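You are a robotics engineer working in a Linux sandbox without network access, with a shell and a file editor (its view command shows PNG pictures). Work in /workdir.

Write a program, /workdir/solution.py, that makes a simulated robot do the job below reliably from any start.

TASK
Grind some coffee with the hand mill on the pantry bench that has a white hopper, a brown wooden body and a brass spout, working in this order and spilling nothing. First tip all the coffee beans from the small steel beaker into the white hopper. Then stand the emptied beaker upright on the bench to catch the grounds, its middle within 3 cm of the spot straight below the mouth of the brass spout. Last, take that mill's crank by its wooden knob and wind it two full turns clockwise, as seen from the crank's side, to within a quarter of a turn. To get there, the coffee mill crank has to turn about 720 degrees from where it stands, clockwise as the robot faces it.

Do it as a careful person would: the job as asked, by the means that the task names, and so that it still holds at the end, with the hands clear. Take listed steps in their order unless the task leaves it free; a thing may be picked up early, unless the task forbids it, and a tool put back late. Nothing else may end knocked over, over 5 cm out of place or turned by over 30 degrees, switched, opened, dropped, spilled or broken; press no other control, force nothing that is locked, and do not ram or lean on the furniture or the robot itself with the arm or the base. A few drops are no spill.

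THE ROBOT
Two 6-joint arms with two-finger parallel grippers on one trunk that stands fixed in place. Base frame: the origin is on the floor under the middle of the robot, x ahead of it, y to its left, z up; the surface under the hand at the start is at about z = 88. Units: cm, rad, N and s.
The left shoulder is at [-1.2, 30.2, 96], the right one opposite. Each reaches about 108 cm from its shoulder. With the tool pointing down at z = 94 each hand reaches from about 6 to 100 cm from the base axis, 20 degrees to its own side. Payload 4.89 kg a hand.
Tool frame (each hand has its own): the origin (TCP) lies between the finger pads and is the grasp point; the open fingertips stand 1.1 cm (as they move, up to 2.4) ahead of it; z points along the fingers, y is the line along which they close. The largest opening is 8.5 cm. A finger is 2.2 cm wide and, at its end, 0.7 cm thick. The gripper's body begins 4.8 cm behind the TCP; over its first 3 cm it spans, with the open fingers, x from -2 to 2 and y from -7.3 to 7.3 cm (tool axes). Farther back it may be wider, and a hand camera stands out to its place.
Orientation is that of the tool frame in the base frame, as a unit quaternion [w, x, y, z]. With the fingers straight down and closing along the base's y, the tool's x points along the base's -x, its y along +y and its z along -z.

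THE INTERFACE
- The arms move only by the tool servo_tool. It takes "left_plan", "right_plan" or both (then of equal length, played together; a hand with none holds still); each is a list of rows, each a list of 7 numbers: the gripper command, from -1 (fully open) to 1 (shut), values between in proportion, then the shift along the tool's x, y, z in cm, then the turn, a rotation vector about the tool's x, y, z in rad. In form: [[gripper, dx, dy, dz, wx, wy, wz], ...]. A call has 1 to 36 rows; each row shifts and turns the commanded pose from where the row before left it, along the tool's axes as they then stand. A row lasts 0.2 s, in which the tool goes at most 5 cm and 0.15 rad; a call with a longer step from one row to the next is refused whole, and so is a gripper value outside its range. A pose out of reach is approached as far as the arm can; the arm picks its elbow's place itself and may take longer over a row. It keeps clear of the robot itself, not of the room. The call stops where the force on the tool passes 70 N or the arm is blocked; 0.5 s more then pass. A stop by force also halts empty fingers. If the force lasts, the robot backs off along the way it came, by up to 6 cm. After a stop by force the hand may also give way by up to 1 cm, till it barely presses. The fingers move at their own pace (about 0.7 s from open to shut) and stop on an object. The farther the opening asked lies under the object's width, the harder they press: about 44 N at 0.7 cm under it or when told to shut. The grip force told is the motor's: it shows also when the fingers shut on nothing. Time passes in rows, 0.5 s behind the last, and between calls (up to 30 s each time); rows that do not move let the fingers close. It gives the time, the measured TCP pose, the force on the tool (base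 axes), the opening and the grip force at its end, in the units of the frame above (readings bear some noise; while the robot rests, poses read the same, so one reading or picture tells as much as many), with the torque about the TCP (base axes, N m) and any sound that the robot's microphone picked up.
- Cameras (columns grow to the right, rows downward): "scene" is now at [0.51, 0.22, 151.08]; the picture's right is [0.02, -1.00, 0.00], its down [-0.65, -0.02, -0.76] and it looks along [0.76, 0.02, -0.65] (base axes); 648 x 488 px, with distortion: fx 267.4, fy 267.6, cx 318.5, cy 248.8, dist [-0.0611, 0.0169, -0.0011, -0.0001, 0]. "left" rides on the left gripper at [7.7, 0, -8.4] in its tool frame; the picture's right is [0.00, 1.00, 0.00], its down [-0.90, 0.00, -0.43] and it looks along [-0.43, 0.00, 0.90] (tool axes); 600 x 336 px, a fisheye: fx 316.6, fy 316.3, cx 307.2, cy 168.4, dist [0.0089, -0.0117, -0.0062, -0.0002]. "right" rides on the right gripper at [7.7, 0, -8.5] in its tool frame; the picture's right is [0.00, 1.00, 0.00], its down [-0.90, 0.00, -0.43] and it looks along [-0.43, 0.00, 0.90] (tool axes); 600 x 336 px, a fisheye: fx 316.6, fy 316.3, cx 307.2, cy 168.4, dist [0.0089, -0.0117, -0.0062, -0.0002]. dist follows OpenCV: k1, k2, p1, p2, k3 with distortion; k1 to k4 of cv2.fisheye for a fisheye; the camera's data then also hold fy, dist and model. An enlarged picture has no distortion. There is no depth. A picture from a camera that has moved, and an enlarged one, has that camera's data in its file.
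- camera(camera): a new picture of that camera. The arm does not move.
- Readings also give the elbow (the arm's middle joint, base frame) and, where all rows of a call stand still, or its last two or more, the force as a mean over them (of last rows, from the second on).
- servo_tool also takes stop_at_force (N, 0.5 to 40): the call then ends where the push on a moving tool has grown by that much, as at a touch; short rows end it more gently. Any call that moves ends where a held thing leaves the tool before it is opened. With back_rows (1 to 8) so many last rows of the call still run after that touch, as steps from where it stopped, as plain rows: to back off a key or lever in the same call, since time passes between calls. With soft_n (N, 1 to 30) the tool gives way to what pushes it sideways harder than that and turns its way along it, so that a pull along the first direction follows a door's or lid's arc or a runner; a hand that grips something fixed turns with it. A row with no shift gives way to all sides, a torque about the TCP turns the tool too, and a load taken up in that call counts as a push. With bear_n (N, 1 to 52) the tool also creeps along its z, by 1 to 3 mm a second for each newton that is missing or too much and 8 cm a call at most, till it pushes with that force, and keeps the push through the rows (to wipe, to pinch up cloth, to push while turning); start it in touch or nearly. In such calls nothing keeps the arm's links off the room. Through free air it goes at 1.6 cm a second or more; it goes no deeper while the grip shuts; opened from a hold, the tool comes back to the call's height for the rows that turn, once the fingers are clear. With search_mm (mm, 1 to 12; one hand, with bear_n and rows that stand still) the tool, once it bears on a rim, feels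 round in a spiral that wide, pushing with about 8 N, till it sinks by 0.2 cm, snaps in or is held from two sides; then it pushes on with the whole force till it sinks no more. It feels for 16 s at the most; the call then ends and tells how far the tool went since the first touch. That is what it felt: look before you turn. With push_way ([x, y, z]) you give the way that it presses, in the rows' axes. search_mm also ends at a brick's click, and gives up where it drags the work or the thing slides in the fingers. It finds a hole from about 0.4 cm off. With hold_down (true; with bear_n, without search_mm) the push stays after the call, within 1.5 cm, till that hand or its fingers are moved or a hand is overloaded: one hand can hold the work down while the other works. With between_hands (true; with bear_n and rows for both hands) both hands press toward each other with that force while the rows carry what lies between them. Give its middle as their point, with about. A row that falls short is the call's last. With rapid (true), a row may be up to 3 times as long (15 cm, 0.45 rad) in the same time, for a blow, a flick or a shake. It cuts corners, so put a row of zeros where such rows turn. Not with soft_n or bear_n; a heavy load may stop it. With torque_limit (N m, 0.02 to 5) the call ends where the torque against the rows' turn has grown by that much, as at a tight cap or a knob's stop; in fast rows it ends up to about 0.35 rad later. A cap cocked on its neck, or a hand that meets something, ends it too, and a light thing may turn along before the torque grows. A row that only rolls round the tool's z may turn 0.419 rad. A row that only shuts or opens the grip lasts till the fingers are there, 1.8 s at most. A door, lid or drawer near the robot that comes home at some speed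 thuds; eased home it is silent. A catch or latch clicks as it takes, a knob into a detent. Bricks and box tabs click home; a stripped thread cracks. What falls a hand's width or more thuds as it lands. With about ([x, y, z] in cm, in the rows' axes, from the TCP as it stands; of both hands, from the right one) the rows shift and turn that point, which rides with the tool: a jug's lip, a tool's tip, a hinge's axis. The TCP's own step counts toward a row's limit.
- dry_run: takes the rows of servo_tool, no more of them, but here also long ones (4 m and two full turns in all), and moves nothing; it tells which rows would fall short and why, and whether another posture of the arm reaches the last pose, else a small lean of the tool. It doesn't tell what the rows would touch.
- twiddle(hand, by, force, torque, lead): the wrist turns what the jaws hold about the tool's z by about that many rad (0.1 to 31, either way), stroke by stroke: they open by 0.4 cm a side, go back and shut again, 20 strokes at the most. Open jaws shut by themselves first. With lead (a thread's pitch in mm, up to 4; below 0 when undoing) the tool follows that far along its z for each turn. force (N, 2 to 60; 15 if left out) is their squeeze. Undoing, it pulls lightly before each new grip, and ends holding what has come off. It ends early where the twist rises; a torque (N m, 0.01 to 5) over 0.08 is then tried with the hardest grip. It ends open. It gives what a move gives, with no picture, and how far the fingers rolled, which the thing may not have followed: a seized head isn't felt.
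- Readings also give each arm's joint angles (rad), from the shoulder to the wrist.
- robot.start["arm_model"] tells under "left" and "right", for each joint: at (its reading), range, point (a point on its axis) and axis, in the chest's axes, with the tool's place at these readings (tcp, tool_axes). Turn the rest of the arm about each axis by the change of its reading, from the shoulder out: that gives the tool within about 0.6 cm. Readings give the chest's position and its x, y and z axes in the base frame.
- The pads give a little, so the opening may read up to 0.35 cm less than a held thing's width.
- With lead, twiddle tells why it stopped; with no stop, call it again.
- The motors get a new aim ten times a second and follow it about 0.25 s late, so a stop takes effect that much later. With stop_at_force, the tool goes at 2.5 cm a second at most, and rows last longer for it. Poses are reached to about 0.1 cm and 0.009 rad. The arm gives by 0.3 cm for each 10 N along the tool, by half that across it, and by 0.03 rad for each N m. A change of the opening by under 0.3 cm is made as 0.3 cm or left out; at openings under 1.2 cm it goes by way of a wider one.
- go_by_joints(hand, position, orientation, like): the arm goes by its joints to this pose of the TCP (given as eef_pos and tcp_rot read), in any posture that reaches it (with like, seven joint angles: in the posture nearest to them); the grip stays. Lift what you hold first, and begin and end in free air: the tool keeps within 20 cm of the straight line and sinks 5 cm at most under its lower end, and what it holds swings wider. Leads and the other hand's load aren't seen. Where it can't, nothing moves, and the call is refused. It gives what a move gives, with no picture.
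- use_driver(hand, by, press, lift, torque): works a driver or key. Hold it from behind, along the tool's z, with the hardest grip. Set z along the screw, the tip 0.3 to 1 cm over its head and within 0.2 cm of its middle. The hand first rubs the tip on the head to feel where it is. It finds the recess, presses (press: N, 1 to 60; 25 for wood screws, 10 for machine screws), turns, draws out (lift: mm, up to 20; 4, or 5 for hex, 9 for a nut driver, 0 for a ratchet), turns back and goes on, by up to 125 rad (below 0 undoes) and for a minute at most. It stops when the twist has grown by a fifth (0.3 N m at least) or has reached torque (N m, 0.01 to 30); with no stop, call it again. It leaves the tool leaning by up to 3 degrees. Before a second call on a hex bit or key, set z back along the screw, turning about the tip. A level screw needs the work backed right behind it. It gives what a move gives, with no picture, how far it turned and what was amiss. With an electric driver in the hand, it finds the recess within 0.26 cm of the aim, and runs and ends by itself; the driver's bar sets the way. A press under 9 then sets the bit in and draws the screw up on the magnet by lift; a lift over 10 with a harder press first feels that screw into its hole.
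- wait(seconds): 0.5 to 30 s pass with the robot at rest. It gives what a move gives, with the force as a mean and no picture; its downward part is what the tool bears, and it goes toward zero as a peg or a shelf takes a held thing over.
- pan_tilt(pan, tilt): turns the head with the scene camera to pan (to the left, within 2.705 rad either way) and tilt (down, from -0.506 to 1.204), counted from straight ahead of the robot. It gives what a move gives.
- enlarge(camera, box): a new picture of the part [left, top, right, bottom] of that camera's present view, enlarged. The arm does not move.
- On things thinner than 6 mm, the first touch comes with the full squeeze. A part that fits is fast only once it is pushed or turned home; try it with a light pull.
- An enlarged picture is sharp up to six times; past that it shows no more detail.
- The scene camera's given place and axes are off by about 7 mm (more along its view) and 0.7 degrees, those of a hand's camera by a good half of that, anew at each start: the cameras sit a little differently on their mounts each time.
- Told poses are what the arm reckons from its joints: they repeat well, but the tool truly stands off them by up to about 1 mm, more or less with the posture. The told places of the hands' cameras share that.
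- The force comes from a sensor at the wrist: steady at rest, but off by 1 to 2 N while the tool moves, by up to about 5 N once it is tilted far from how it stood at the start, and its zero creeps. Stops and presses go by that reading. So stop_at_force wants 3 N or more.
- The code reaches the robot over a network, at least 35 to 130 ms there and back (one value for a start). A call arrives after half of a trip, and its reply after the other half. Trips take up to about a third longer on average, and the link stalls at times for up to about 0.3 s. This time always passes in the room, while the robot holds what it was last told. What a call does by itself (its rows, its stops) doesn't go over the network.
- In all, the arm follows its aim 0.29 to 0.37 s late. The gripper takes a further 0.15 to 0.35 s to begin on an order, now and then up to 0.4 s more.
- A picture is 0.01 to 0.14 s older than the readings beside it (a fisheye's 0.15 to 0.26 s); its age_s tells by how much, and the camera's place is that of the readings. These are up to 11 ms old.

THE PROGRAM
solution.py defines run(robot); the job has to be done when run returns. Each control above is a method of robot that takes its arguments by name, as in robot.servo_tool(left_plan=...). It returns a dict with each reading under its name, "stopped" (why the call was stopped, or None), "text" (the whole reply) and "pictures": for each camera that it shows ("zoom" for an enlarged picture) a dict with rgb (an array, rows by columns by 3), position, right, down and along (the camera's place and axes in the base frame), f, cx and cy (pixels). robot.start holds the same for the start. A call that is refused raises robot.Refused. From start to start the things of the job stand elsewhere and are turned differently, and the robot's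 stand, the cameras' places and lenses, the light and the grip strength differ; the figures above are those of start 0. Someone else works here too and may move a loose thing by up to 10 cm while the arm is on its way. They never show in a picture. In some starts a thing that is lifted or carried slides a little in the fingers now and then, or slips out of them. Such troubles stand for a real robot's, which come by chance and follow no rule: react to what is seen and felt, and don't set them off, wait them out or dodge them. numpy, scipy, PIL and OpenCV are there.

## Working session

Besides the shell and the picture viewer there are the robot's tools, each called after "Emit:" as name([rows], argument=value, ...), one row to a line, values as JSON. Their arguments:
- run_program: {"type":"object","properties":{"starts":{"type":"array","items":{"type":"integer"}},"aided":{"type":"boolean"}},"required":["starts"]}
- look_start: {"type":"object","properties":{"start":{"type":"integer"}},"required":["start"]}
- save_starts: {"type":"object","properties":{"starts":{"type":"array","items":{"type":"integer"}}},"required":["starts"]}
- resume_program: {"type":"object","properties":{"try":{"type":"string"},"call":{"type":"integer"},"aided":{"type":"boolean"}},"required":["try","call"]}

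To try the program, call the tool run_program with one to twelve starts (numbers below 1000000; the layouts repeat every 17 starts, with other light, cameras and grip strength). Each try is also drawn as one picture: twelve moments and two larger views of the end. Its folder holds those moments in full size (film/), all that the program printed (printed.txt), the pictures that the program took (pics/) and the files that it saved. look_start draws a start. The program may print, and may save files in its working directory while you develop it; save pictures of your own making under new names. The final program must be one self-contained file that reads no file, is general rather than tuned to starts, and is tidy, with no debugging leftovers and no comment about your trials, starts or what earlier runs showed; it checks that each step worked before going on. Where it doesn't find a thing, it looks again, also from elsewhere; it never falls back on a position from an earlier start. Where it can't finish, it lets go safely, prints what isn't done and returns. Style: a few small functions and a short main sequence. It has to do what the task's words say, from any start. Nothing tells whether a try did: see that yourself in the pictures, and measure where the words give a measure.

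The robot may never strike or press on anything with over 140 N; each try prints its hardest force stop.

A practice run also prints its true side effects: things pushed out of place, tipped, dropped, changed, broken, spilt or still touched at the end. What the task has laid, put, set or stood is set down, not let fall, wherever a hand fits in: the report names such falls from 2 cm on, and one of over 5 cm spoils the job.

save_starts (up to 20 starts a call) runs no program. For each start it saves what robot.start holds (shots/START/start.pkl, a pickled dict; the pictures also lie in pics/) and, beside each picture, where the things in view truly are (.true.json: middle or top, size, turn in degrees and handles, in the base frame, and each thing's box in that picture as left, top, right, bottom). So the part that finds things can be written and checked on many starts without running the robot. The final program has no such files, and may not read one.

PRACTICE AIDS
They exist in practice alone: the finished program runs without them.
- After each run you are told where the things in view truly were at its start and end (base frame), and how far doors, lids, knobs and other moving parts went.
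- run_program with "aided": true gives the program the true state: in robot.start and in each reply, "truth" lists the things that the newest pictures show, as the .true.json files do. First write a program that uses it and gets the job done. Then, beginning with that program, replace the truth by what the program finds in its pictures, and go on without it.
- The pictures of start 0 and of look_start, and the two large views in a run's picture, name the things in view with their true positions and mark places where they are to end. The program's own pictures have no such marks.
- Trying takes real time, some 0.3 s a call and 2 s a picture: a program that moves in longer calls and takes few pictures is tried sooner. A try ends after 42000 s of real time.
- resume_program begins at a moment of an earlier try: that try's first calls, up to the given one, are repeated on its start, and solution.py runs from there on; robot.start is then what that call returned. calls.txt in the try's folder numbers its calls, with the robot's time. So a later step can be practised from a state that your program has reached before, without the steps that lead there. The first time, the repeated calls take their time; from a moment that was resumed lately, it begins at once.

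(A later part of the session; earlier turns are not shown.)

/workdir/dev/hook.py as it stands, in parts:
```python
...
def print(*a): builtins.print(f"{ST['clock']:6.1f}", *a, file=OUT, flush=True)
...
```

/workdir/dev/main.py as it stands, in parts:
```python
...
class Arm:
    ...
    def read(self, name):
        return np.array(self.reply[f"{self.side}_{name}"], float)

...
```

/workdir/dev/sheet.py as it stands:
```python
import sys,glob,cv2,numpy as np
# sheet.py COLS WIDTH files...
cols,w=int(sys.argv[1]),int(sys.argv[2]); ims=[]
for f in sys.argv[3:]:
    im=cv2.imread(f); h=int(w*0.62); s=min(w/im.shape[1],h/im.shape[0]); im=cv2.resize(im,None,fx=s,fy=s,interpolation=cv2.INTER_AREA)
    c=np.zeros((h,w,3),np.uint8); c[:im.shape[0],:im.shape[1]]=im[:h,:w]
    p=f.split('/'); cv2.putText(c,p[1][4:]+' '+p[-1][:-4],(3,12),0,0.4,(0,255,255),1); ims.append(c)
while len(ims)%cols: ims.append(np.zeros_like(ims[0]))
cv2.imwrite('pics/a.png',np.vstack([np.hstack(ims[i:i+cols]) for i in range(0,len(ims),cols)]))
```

Emit:
run_program(starts=[3001,3002,3003,3004,3005,3006,3007,3008,3010,3011,3012,3013])

```text
start 3001: the program ran to its end; ended at 205 s after 91 calls; force stops 0; side effects: none; picture: runs/026_start3001/film.png
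truly, at the start (base frame, cm): beaker of coffee beans middle [43.0, -2.2, 92.3], turned 35.0 degrees; coffee mill middle [70.0, 4.2, 104.0], turned -90.0 degrees; coffee mill spout top [70.0, 12.7, 88.0], turned -90.0 degrees; coffee mill crank middle [59.3, 0.0, 102.2], turned to 0.0 degrees (shut 0.0, open 360.0)
truly, at the end (base frame, cm): beaker of coffee beans middle [69.6, 13.0, 92.3], turned 61.0 degrees; coffee mill middle [70.0, 4.2, 104.0], turned -90.0 degrees; coffee mill spout top [70.0, 12.7, 88.0], turned -90.0 degrees; coffee mill crank middle [59.3, -0.6, 102.2], turned to 713.9 degrees (shut 0.0, open 360.0); burger press lever middle [76.0, 45.2, 123.0], turned to 0.0 degrees (shut 0.0, open 100.0); scale pan middle [73.0, -45.0, 113.2], slid to 0.0 (shut -0.1, open 2.1); lid middle [40.0, -30.0, 100.4], turned -90.0 degrees; lid middle [40.0, -45.0, 100.4], turned -90.0 degrees; burger press ram middle [73.0, 50.0, 104.5], slid to 0.0 (shut 0.0, open 8.5)
truly, parts that move: coffee mill crank turns from 0 (shut) to 360 (open) degrees: 0 at the start, -2.8 to 713.9 on the way, 713.9 at the end; burger press lever turns from 0 (shut) to 100 (open) degrees: 0 at the start, 0 to 0 on the way, 0 at the end; burger press ram slides from 0 (shut) to 85 (open) mm: 0 at the start, 0 to 0 on the way, 0 at the end; scale pan slides from -1 (shut) to 21 (open) mm: 0 at the start, 0 to 0 on the way, 0 at the end; scale needle turns from -20 (shut) to 320 (open) degrees: 0 at the start, 0 to 0 on the way, 0 at the end

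start 3002: the program ran to its end; ended at 209 s after 91 calls; force stops 0; side effects: none; picture: runs/026_start3002/film.png
truly, at the start (base frame, cm): beaker of coffee beans middle [30.2, 5.8, 92.3], turned 149.0 degrees; coffee mill middle [60.0, -5.8, 104.0], turned -90.0 degrees; coffee mill spout top [60.0, 2.7, 88.0], turned -90.0 degrees; coffee mill crank middle [49.3, -10.0, 102.2], turned to 0.0 degrees (shut 0.0, open 360.0); burger press lever middle [66.0, 35.1, 123.0], turned to 0.0 degrees (shut 0.0, open 100.0)
truly, at the end (base frame, cm): beaker of coffee beans middle [59.9, 2.8, 92.3], turned 141.0 degrees; coffee mill middle [60.0, -5.8, 104.0], turned -90.0 degrees; coffee mill spout top [60.0, 2.7, 88.0], turned -90.0 degrees; coffee mill crank middle [49.3, -10.5, 102.2], turned to 715.6 degrees (shut 0.0, open 360.0); burger press lever middle [66.0, 35.1, 123.0], turned to 0.0 degrees (shut 0.0, open 100.0); scale pan middle [63.0, -55.0, 113.2], slid to 0.0 (shut -0.1, open 2.1); burger press ram middle [63.0, 40.0, 104.5], slid to 0.0 (shut 0.0, open 8.5)
truly, parts that move: coffee mill crank turns from 0 (shut) to 360 (open) degrees: 0 at the start, -2.1 to 715.6 on the way, 715.6 at the end; burger press lever turns from 0 (shut) to 100 (open) degrees: 0 at the start, 0 to 0 on the way, 0 at the end; scale pan slides from -1 (shut) to 21 (open) mm: 0 at the start, 0 to 0 on the way, 0 at the end; burger press ram slides from 0 (shut) to 85 (open) mm: 0 at the start, 0 to 0 on the way, 0 at the end; scale needle turns from -20 (shut) to 320 (open) degrees: 0 at the start, 0 to 0 on the way, 0 at the end

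start 3003: the program ran to its end; ended at 207 s after 91 calls; force stops 0; side effects: none; picture: runs/026_start3003/film.png
truly, at the start (base frame, cm): beaker of coffee beans middle [44.2, 5.7, 92.3], turned 19.0 degrees; coffee mill middle [75.0, -0.8, 104.0], turned -90.0 degrees; coffee mill spout top [75.0, 7.7, 88.0], turned -90.0 degrees; coffee mill crank middle [64.3, -5.0, 102.2], turned to 0.0 degrees (shut 0.0, open 360.0)
truly, at the end (base frame, cm): beaker of coffee beans middle [76.0, 6.6, 92.3], turned 17.0 degrees; coffee mill middle [75.0, -0.8, 104.0], turned -90.0 degrees; coffee mill spout top [75.0, 7.7, 88.0], turned -90.0 degrees; coffee mill crank middle [64.3, -5.3, 102.2], turned to 717.2 degrees (shut 0.0, open 360.0); burger press lever middle [81.0, 40.2, 123.0], turned to 0.0 degrees (shut 0.0, open 100.0); lid middle [45.0, -35.0, 100.4], turned -90.0 degrees; scale pan middle [78.0, -50.0, 113.2], slid to 0.0 (shut -0.1, open 2.1); lid middle [45.0, -50.0, 100.4], turned -90.0 degrees
truly, parts that move: coffee mill crank turns from 0 (shut) to 360 (open) degrees: 0 at the start, -3.6 to 717.2 on the way, 717.2 at the end; burger press lever turns from 0 (shut) to 100 (open) degrees: 0 at the start, 0 to 0 on the way, 0 at the end; burger press ram slides from 0 (shut) to 85 (open) mm: 0 at the start, 0 to 0 on the way, 0 at the end; scale pan slides from -1 (shut) to 21 (open) mm: 0 at the start, 0 to 0 on the way, 0 at the end; scale needle turns from -20 (shut) to 320 (open) degrees: 0 at the start, 0 to 0 on the way, 0 at the end

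start 3004: the program ran to its end; ended at 196 s after 91 calls; force stops 0; side effects: none; picture: runs/026_start3004/film.png
truly, at the start (base frame, cm): beaker of coffee beans middle [36.6, -3.3, 92.3], turned 53.0 degrees; coffee mill middle [70.0, -0.8, 104.0], turned -90.0 degrees; coffee mill spout top [70.0, 7.7, 88.0], turned -90.0 degrees; coffee mill crank middle [59.3, -5.0, 102.2], turned to 0.0 degrees (shut 0.0, open 360.0)
truly, at the end (base frame, cm): beaker of coffee beans middle [69.8, 8.1, 92.3], turned 82.0 degrees; coffee mill middle [70.0, -0.8, 104.0], turned -90.0 degrees; coffee mill spout top [70.0, 7.7, 88.0], turned -90.0 degrees; coffee mill crank middle [59.3, -5.7, 102.2], turned to 713.1 degrees (shut 0.0, open 360.0); burger press lever middle [76.0, 40.2, 123.0], turned to 0.0 degrees (shut 0.0, open 100.0); scale pan middle [73.0, -50.0, 113.2], slid to 0.0 (shut -0.1, open 2.1); lid middle [40.0, -35.0, 100.4], turned -90.0 degrees; burger press ram middle [73.0, 45.0, 104.5], slid to 0.0 (shut 0.0, open 8.5); lid middle [40.0, -50.0, 100.4], turned -90.0 degrees
truly, parts that move: coffee mill crank turns from 0 (shut) to 360 (open) degrees: 0 at the start, -3.4 to 713.1 on the way, 713.1 at the end; burger press lever turns from 0 (shut) to 100 (open) degrees: 0 at the start, 0 to 0 on the way, 0 at the end; burger press ram slides from 0 (shut) to 85 (open) mm: 0 at the start, 0 to 0 on the way, 0 at the end; scale pan slides from -1 (shut) to 21 (open) mm: 0 at the start, 0 to 0 on the way, 0 at the end; scale needle turns from -20 (shut) to 320 (open) degrees: 0 at the start, 0 to 0 on the way, 0 at the end

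start 3005: the program ran to its end; ended at 206 s after 91 calls; force stops 0; side effects: none; picture: runs/026_start3005/film.png
truly, at the start (base frame, cm): beaker of coffee beans middle [32.5, -12.4, 92.3], turned -148.0 degrees; coffee mill middle [70.0, -5.8, 104.0], turned -90.0 degrees; coffee mill spout top [70.0, 2.7, 88.0], turned -90.0 degrees; coffee mill crank middle [59.3, -10.0, 102.2], turned to 0.0 degrees (shut 0.0, open 360.0)
truly, at the end (base frame, cm): beaker of coffee beans middle [69.8, 2.9, 92.3], turned -115.0 degrees; coffee mill middle [70.0, -5.8, 104.0], turned -90.0 degrees; coffee mill spout top [70.0, 2.7, 88.0], turned -90.0 degrees; coffee mill crank middle [59.3, -10.5, 102.2], turned to 715.4 degrees (shut 0.0, open 360.0); burger press lever middle [76.0, 35.1, 123.0], turned to 0.0 degrees (shut 0.0, open 100.0); scale pan middle [73.0, -55.0, 113.2], slid to 0.0 (shut -0.1, open 2.1); lid middle [40.0, -40.0, 100.4], turned -90.0 degrees; burger press ram middle [73.0, 40.0, 104.5], slid to 0.0 (shut 0.0, open 8.5)
truly, parts that move: coffee mill crank turns from 0 (shut) to 360 (open) degrees: 0 at the start, -2.7 to 715.4 on the way, 715.4 at the end; burger press lever turns from 0 (shut) to 100 (open) degrees: 0 at the start, 0 to 0 on the way, 0 at the end; burger press ram slides from 0 (shut) to 85 (open) mm: 0 at the start, 0 to 0 on the way, 0 at the end; scale pan slides from -1 (shut) to 21 (open) mm: 0 at the start, 0 to 0 on the way, 0 at the end; scale needle turns from -20 (shut) to 320 (open) degrees: 0 at the start, 0 to 0 on the way, 0 at the end

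start 3006: the program ran to its end; ended at 209 s after 91 calls; force stops 0; side effects: none; picture: runs/026_start3006/film.png
truly, at the start (base frame, cm): beaker of coffee beans middle [46.0, 1.0, 92.3], turned 69.0 degrees; coffee mill middle [70.0, -5.8, 104.0], turned -90.0 degrees; coffee mill spout top [70.0, 2.7, 88.0], turned -90.0 degrees; coffee mill crank middle [59.3, -10.0, 102.2], turned to 0.0 degrees (shut 0.0, open 360.0)
truly, at the end (base frame, cm): beaker of coffee beans middle [70.1, 2.8, 92.3], turned 85.0 degrees; coffee mill middle [70.0, -5.8, 104.0], turned -90.0 degrees; coffee mill spout top [70.0, 2.7, 88.0], turned -90.0 degrees; coffee mill crank middle [59.3, -10.6, 102.2], turned to 714.0 degrees (shut 0.0, open 360.0); burger press lever middle [76.0, 35.2, 123.0], turned to 0.0 degrees (shut 0.0, open 100.0); scale pan middle [73.0, -55.0, 113.2], slid to 0.0 (shut -0.1, open 2.1); lid middle [40.0, -40.0, 100.4], turned -90.0 degrees; burger press ram middle [73.0, 40.0, 104.5], slid to 0.0 (shut 0.0, open 8.5)
truly, parts that move: coffee mill crank turns from 0 (shut) to 360 (open) degrees: 0 at the start, -2.3 to 714 on the way, 714 at the end; burger press lever turns from 0 (shut) to 100 (open) degrees: 0 at the start, 0 to 0 on the way, 0 at the end; burger press ram slides from 0 (shut) to 85 (open) mm: 0 at the start, 0 to 0 on the way, 0 at the end; scale pan slides from -1 (shut) to 21 (open) mm: 0 at the start, 0 to 0 on the way, 0 at the end; scale needle turns from -20 (shut) to 320 (open) degrees: 0 at the start, 0 to 0 on the way, 0 at the end

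start 3007: the program ran to its end; ended at 336 s after 149 calls; force stops 0; side effects: none; picture: runs/026_start3007/film.png
truly, at the start (base frame, cm): beaker of coffee beans middle [38.6, 6.1, 92.3], turned -144.0 degrees; coffee mill middle [70.0, -5.8, 104.0], turned -90.0 degrees; coffee mill spout top [70.0, 2.7, 88.0], turned -90.0 degrees; coffee mill crank middle [59.3, -10.0, 102.2], turned to 0.0 degrees (shut 0.0, open 360.0)
truly, at the end (base frame, cm): beaker of coffee beans middle [71.2, 2.3, 92.3], turned 121.0 degrees; coffee mill middle [70.0, -5.8, 104.0], turned -90.0 degrees; coffee mill spout top [70.0, 2.7, 88.0], turned -90.0 degrees; coffee mill crank middle [59.3, -10.5, 102.2], turned to 715.4 degrees (shut 0.0, open 360.0); burger press lever middle [76.0, 35.1, 123.0], turned to 0.0 degrees (shut 0.0, open 100.0); scale pan middle [73.0, -55.0, 113.2], slid to 0.0 (shut -0.1, open 2.1); lid middle [40.0, -40.0, 100.4], turned -90.0 degrees; burger press ram middle [73.0, 40.0, 104.5], slid to 0.0 (shut 0.0, open 8.5)
truly, parts that move: coffee mill crank turns from 0 (shut) to 360 (open) degrees: 0 at the start, -4.4 to 715.4 on the way, 715.4 at the end; burger press lever turns from 0 (shut) to 100 (open) degrees: 0 at the start, 0 to 0 on the way, 0 at the end; burger press ram slides from 0 (shut) to 85 (open) mm: 0 at the start, 0 to 0 on the way, 0 at the end; scale pan slides from -1 (shut) to 21 (open) mm: 0 at the start, 0 to 0 on the way, 0 at the end; scale needle turns from -20 (shut) to 320 (open) degrees: 0 at the start, 0 to 0 on the way, 0 at the end
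Trying again: the left hand lost its hold

start 3008: the program ran to its end; ended at 210 s after 91 calls; force stops 0; side effects: none; picture: runs/026_start3008/film.png
truly, at the start (base frame, cm): beaker of coffee beans middle [43.2, 13.7, 92.3], turned -125.0 degrees; coffee mill middle [75.0, -0.8, 104.0], turned -90.0 degrees; coffee mill spout top [75.0, 7.7, 88.0], turned -90.0 degrees; coffee mill crank middle [64.3, -5.0, 102.2], turned to 0.0 degrees (shut 0.0, open 360.0)
truly, at the end (base frame, cm): beaker of coffee beans middle [75.0, 7.5, 92.3], turned -129.0 degrees; coffee mill middle [75.0, -0.8, 104.0], turned -90.0 degrees; coffee mill spout top [75.0, 7.7, 88.0], turned -90.0 degrees; coffee mill crank middle [64.3, -5.6, 102.2], turned to 714.1 degrees (shut 0.0, open 360.0); burger press lever middle [81.0, 40.1, 123.0], turned to 0.0 degrees (shut 0.0, open 100.0); lid middle [45.0, -35.0, 100.4], turned -90.0 degrees; scale pan middle [78.0, -50.0, 113.2], slid to 0.0 (shut -0.1, open 2.1); lid middle [45.0, -50.0, 100.4], turned -90.0 degrees
truly, parts that move: coffee mill crank turns from 0 (shut) to 360 (open) degrees: 0 at the start, -0.4 to 714.1 on the way, 714.1 at the end; burger press lever turns from 0 (shut) to 100 (open) degrees: 0 at the start, 0 to 0 on the way, 0 at the end; burger press ram slides from 0 (shut) to 85 (open) mm: 0 at the start, 0 to 0 on the way, 0 at the end; scale pan slides from -1 (shut) to 21 (open) mm: 0 at the start, 0 to 0 on the way, 0 at the end; scale needle turns from -20 (shut) to 320 (open) degrees: 0 at the start, 0 to 0 on the way, 0 at the end

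start 3010: the program ran to its end; ended at 207 s after 91 calls; force stops 0; side effects: none; picture: runs/026_start3010/film.png
truly, at the start (base frame, cm): beaker of coffee beans middle [47.8, 27.0, 92.3], turned -36.0 degrees; coffee mill middle [75.0, -0.8, 104.0], turned -90.0 degrees; coffee mill spout top [75.0, 7.7, 88.0], turned -90.0 degrees; coffee mill crank middle [64.3, -5.0, 102.2], turned to 0.0 degrees (shut 0.0, open 360.0)
truly, at the end (base frame, cm): beaker of coffee beans middle [75.0, 7.9, 92.3], turned -72.0 degrees; coffee mill middle [75.0, -0.8, 104.0], turned -90.0 degrees; coffee mill spout top [75.0, 7.7, 88.0], turned -90.0 degrees; coffee mill crank middle [64.3, -5.5, 102.2], turned to 714.8 degrees (shut 0.0, open 360.0); burger press lever middle [81.0, 40.1, 123.0], turned to 0.0 degrees (shut 0.0, open 100.0); lid middle [45.0, -35.0, 100.4], turned -90.0 degrees; scale pan middle [78.0, -50.0, 113.2], slid to 0.0 (shut -0.1, open 2.1); lid middle [45.0, -50.0, 100.4], turned -90.0 degrees
truly, parts that move: coffee mill crank turns from 0 (shut) to 360 (open) degrees: 0 at the start, -2.2 to 714.8 on the way, 714.8 at the end; burger press lever turns from 0 (shut) to 100 (open) degrees: 0 at the start, 0 to 0 on the way, 0 at the end; burger press ram slides from 0 (shut) to 85 (open) mm: 0 at the start, 0 to 0 on the way, 0 at the end; scale pan slides from -1 (shut) to 21 (open) mm: 0 at the start, 0 to 0 on the way, 0 at the end; scale needle turns from -20 (shut) to 320 (open) degrees: 0 at the start, 0 to 0 on the way, 0 at the end

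start 3011: the program ran to its end; ended at 203 s after 91 calls; force stops 0; side effects: none; picture: runs/026_start3011/film.png
truly, at the start (base frame, cm): beaker of coffee beans middle [41.7, 9.5, 92.3], turned -89.0 degrees; coffee mill middle [80.0, -0.8, 104.0], turned -90.0 degrees; coffee mill spout top [80.0, 7.7, 88.0], turned -90.0 degrees; coffee mill crank middle [69.3, -5.0, 102.2], turned to 0.0 degrees (shut 0.0, open 360.0)
truly, at the end (base frame, cm): beaker of coffee beans middle [80.0, 7.7, 92.3], turned -82.0 degrees; coffee mill middle [80.0, -0.8, 104.0], turned -90.0 degrees; coffee mill spout top [80.0, 7.7, 88.0], turned -90.0 degrees; coffee mill crank middle [69.3, -5.6, 102.2], turned to 714.2 degrees (shut 0.0, open 360.0); burger press lever middle [86.0, 40.2, 123.0], turned to 0.0 degrees (shut 0.0, open 100.0); lid middle [50.0, -35.0, 100.4], turned -90.0 degrees; lid middle [50.0, -50.0, 100.4], turned -90.0 degrees; scale pan middle [83.0, -50.0, 113.2], slid to 0.0 (shut -0.1, open 2.1)
truly, parts that move: coffee mill crank turns from 0 (shut) to 360 (open) degrees: 0 at the start, -3.3 to 714.2 on the way, 714.2 at the end; burger press lever turns from 0 (shut) to 100 (open) degrees: 0 at the start, 0 to 0 on the way, 0 at the end; burger press ram slides from 0 (shut) to 85 (open) mm: 0 at the start, 0 to 0 on the way, 0 at the end; scale pan slides from -1 (shut) to 21 (open) mm: 0 at the start, 0 to 0 on the way, 0 at the end; scale needle turns from -20 (shut) to 320 (open) degrees: 0 at the start, 0 to 0 on the way, 0 at the end

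start 3012: the program ran to its end; ended at 207 s after 91 calls; force stops 0; side effects: none; picture: runs/026_start3012/film.png
truly, at the start (base frame, cm): beaker of coffee beans middle [56.2, 7.1, 92.3], turned -138.0 degrees; coffee mill middle [80.0, -5.8, 104.0], turned -90.0 degrees; coffee mill spout top [80.0, 2.7, 88.0], turned -90.0 degrees; coffee mill crank middle [69.3, -10.0, 102.2], turned to 0.0 degrees (shut 0.0, open 360.0)
truly, at the end (base frame, cm): beaker of coffee beans middle [79.9, 2.6, 92.3], turned -132.0 degrees; coffee mill middle [80.0, -5.8, 104.0], turned -90.0 degrees; coffee mill spout top [80.0, 2.7, 88.0], turned -90.0 degrees; coffee mill crank middle [69.3, -10.5, 102.2], turned to 715.1 degrees (shut 0.0, open 360.0); burger press lever middle [86.0, 35.1, 123.0], turned to 0.0 degrees (shut 0.0, open 100.0); lid middle [50.0, -40.0, 100.4], turned -90.0 degrees
truly, parts that move: coffee mill crank turns from 0 (shut) to 360 (open) degrees: 0 at the start, -2.9 to 715.1 on the way, 715.1 at the end; burger press lever turns from 0 (shut) to 100 (open) degrees: 0 at the start, 0 to 0 on the way, 0 at the end; burger press ram slides from 0 (shut) to 85 (open) mm: 0 at the start, 0 to 0 on the way, 0 at the end; scale pan slides from -1 (shut) to 21 (open) mm: 0 at the start, 0 to 0 on the way, 0 at the end; scale needle turns from -20 (shut) to 320 (open) degrees: 0 at the start, 0 to 0 on the way, 0 at the end

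start 3013: the program ran to its end; ended at 198 s after 91 calls; force stops 0; side effects: none; picture: runs/026_start3013/film.png
truly, at the start (base frame, cm): beaker of coffee beans middle [45.0, 7.0, 92.3], turned 94.0 degrees; coffee mill middle [75.0, 4.2, 104.0], turned -90.0 degrees; coffee mill spout top [75.0, 12.7, 88.0], turned -90.0 degrees; coffee mill crank middle [64.3, 0.0, 102.2], turned to 0.0 degrees (shut 0.0, open 360.0)
truly, at the end (base frame, cm): beaker of coffee beans middle [75.1, 12.8, 92.3], turned 113.0 degrees; coffee mill middle [75.0, 4.2, 104.0], turned -90.0 degrees; coffee mill spout top [75.0, 12.7, 88.0], turned -90.0 degrees; coffee mill crank middle [64.3, -0.6, 102.2], turned to 714.5 degrees (shut 0.0, open 360.0); burger press lever middle [81.0, 45.1, 123.0], turned to 0.0 degrees (shut 0.0, open 100.0); scale pan middle [78.0, -45.0, 113.2], slid to 0.0 (shut -0.1, open 2.1); lid middle [45.0, -30.0, 100.4], turned -90.0 degrees; lid middle [45.0, -45.0, 100.4], turned -90.0 degrees
truly, parts that move: coffee mill crank turns from 0 (shut) to 360 (open) degrees: 0 at the start, -3.5 to 714.5 on the way, 714.5 at the end; burger press lever turns from 0 (shut) to 100 (open) degrees: 0 at the start, 0 to 0 on the way, 0 at the end; burger press ram slides from 0 (shut) to 85 (open) mm: 0 at the start, 0 to 0 on the way, 0 at the end; scale pan slides from -1 (shut) to 21 (open) mm: 0 at the start, 0 to 0 on the way, 0 at the end; scale needle turns from -20 (shut) to 320 (open) degrees: 0 at the start, 0 to 0 on the way, 0 at the end
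```

```bash
cd /workdir && F=$(python - <<'EOF'
import glob
for run in sorted(glob.glob('runs/02[56]_*')):
    L=sorted(glob.glob(run+'/pics/*_left.png')); n=[int(f.split('/')[-1][:3]) for f in L]
    print([L[i] for i in range(1,len(L)) if n[i]-n[i-1]==1][0], sorted(glob.glob(run+'/pics/*_zoom.png'))[-1])
EOF
); python dev/sheet.py 6 250 $F; cmp solution.py dev/main.py && cmp solution.py runs/026_start3013/solution.py && echo "solution.py is the tried version"; grep -n -i -E "open\(|pickle|truth|start [0-9]|trial|debug|run [0-9]|import " solution.py; grep -n "print(" solution.py; sed -n '/^# -* the job/,$p' solution.py
```

```text
solution.py is the tried version
6:from collections import namedtuple
7:from contextlib import suppress
9:import cv2
10:import numpy as np
11:from scipy.ndimage import map_coordinates
12:from scipy.spatial.transform import Rotation
693:            print(f"Trying again: {mishap}")
749:            print(f"Trying again: {mishap}")
772:        print(f"Stopped: {trouble}. Not done:", ", ".join(step for step in (POUR, PLACE, WIND) if step in to_do))
# ---------------------------------------------------------------- the job

def run(robot):
    left, right = Arm(robot, "left"), Arm(robot, "right")
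    to_do, site = {POUR, PLACE, WIND}, None
    try:
        site = survey(robot, left, right)
        fill_and_place(robot, left, site, to_do)
        wind(right, site.mill)
        to_do.remove(WIND)
        park(right)
        fill_and_place(robot, left, site, to_do)  # a last look that the beaker still stands there
    except (Mishap, Unfinished) as trouble:
        print(f"Stopped: {trouble}. Not done:", ", ".join(step for step in (POUR, PLACE, WIND) if step in to_do))
        if site:
            with suppress(Mishap):
                let_go(left, site.mill)
```

View /workdir/pics/a.png

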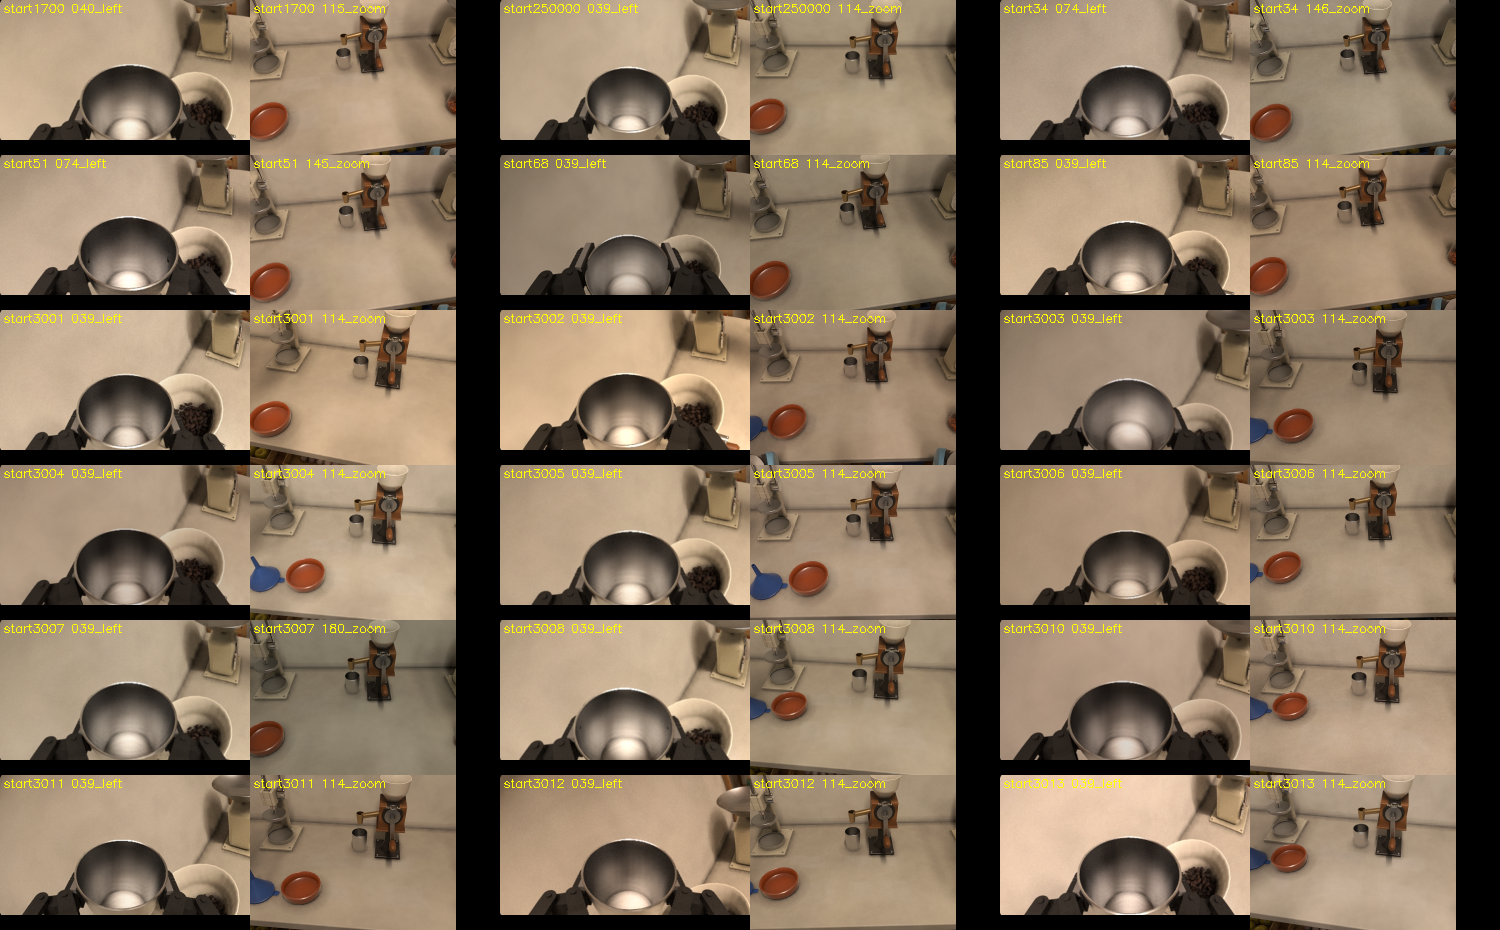

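```bash
cd /workdir && cmp solution.py dev/main.py && echo identical && python3 -c "import ast;ast.parse(open('solution.py').read());print('parses')" && wc -l solution.py && grep -nE "^(import|from) |open\(|truth|pickle|imwrite|\.save\(" solution.py
```

```text
identical
parses
775 solution.py
6:from collections import namedtuple
7:from contextlib import suppress
9:import cv2
10:import numpy as np
11:from scipy.ndimage import map_coordinates
12:from scipy.spatial.transform import Rotation
```

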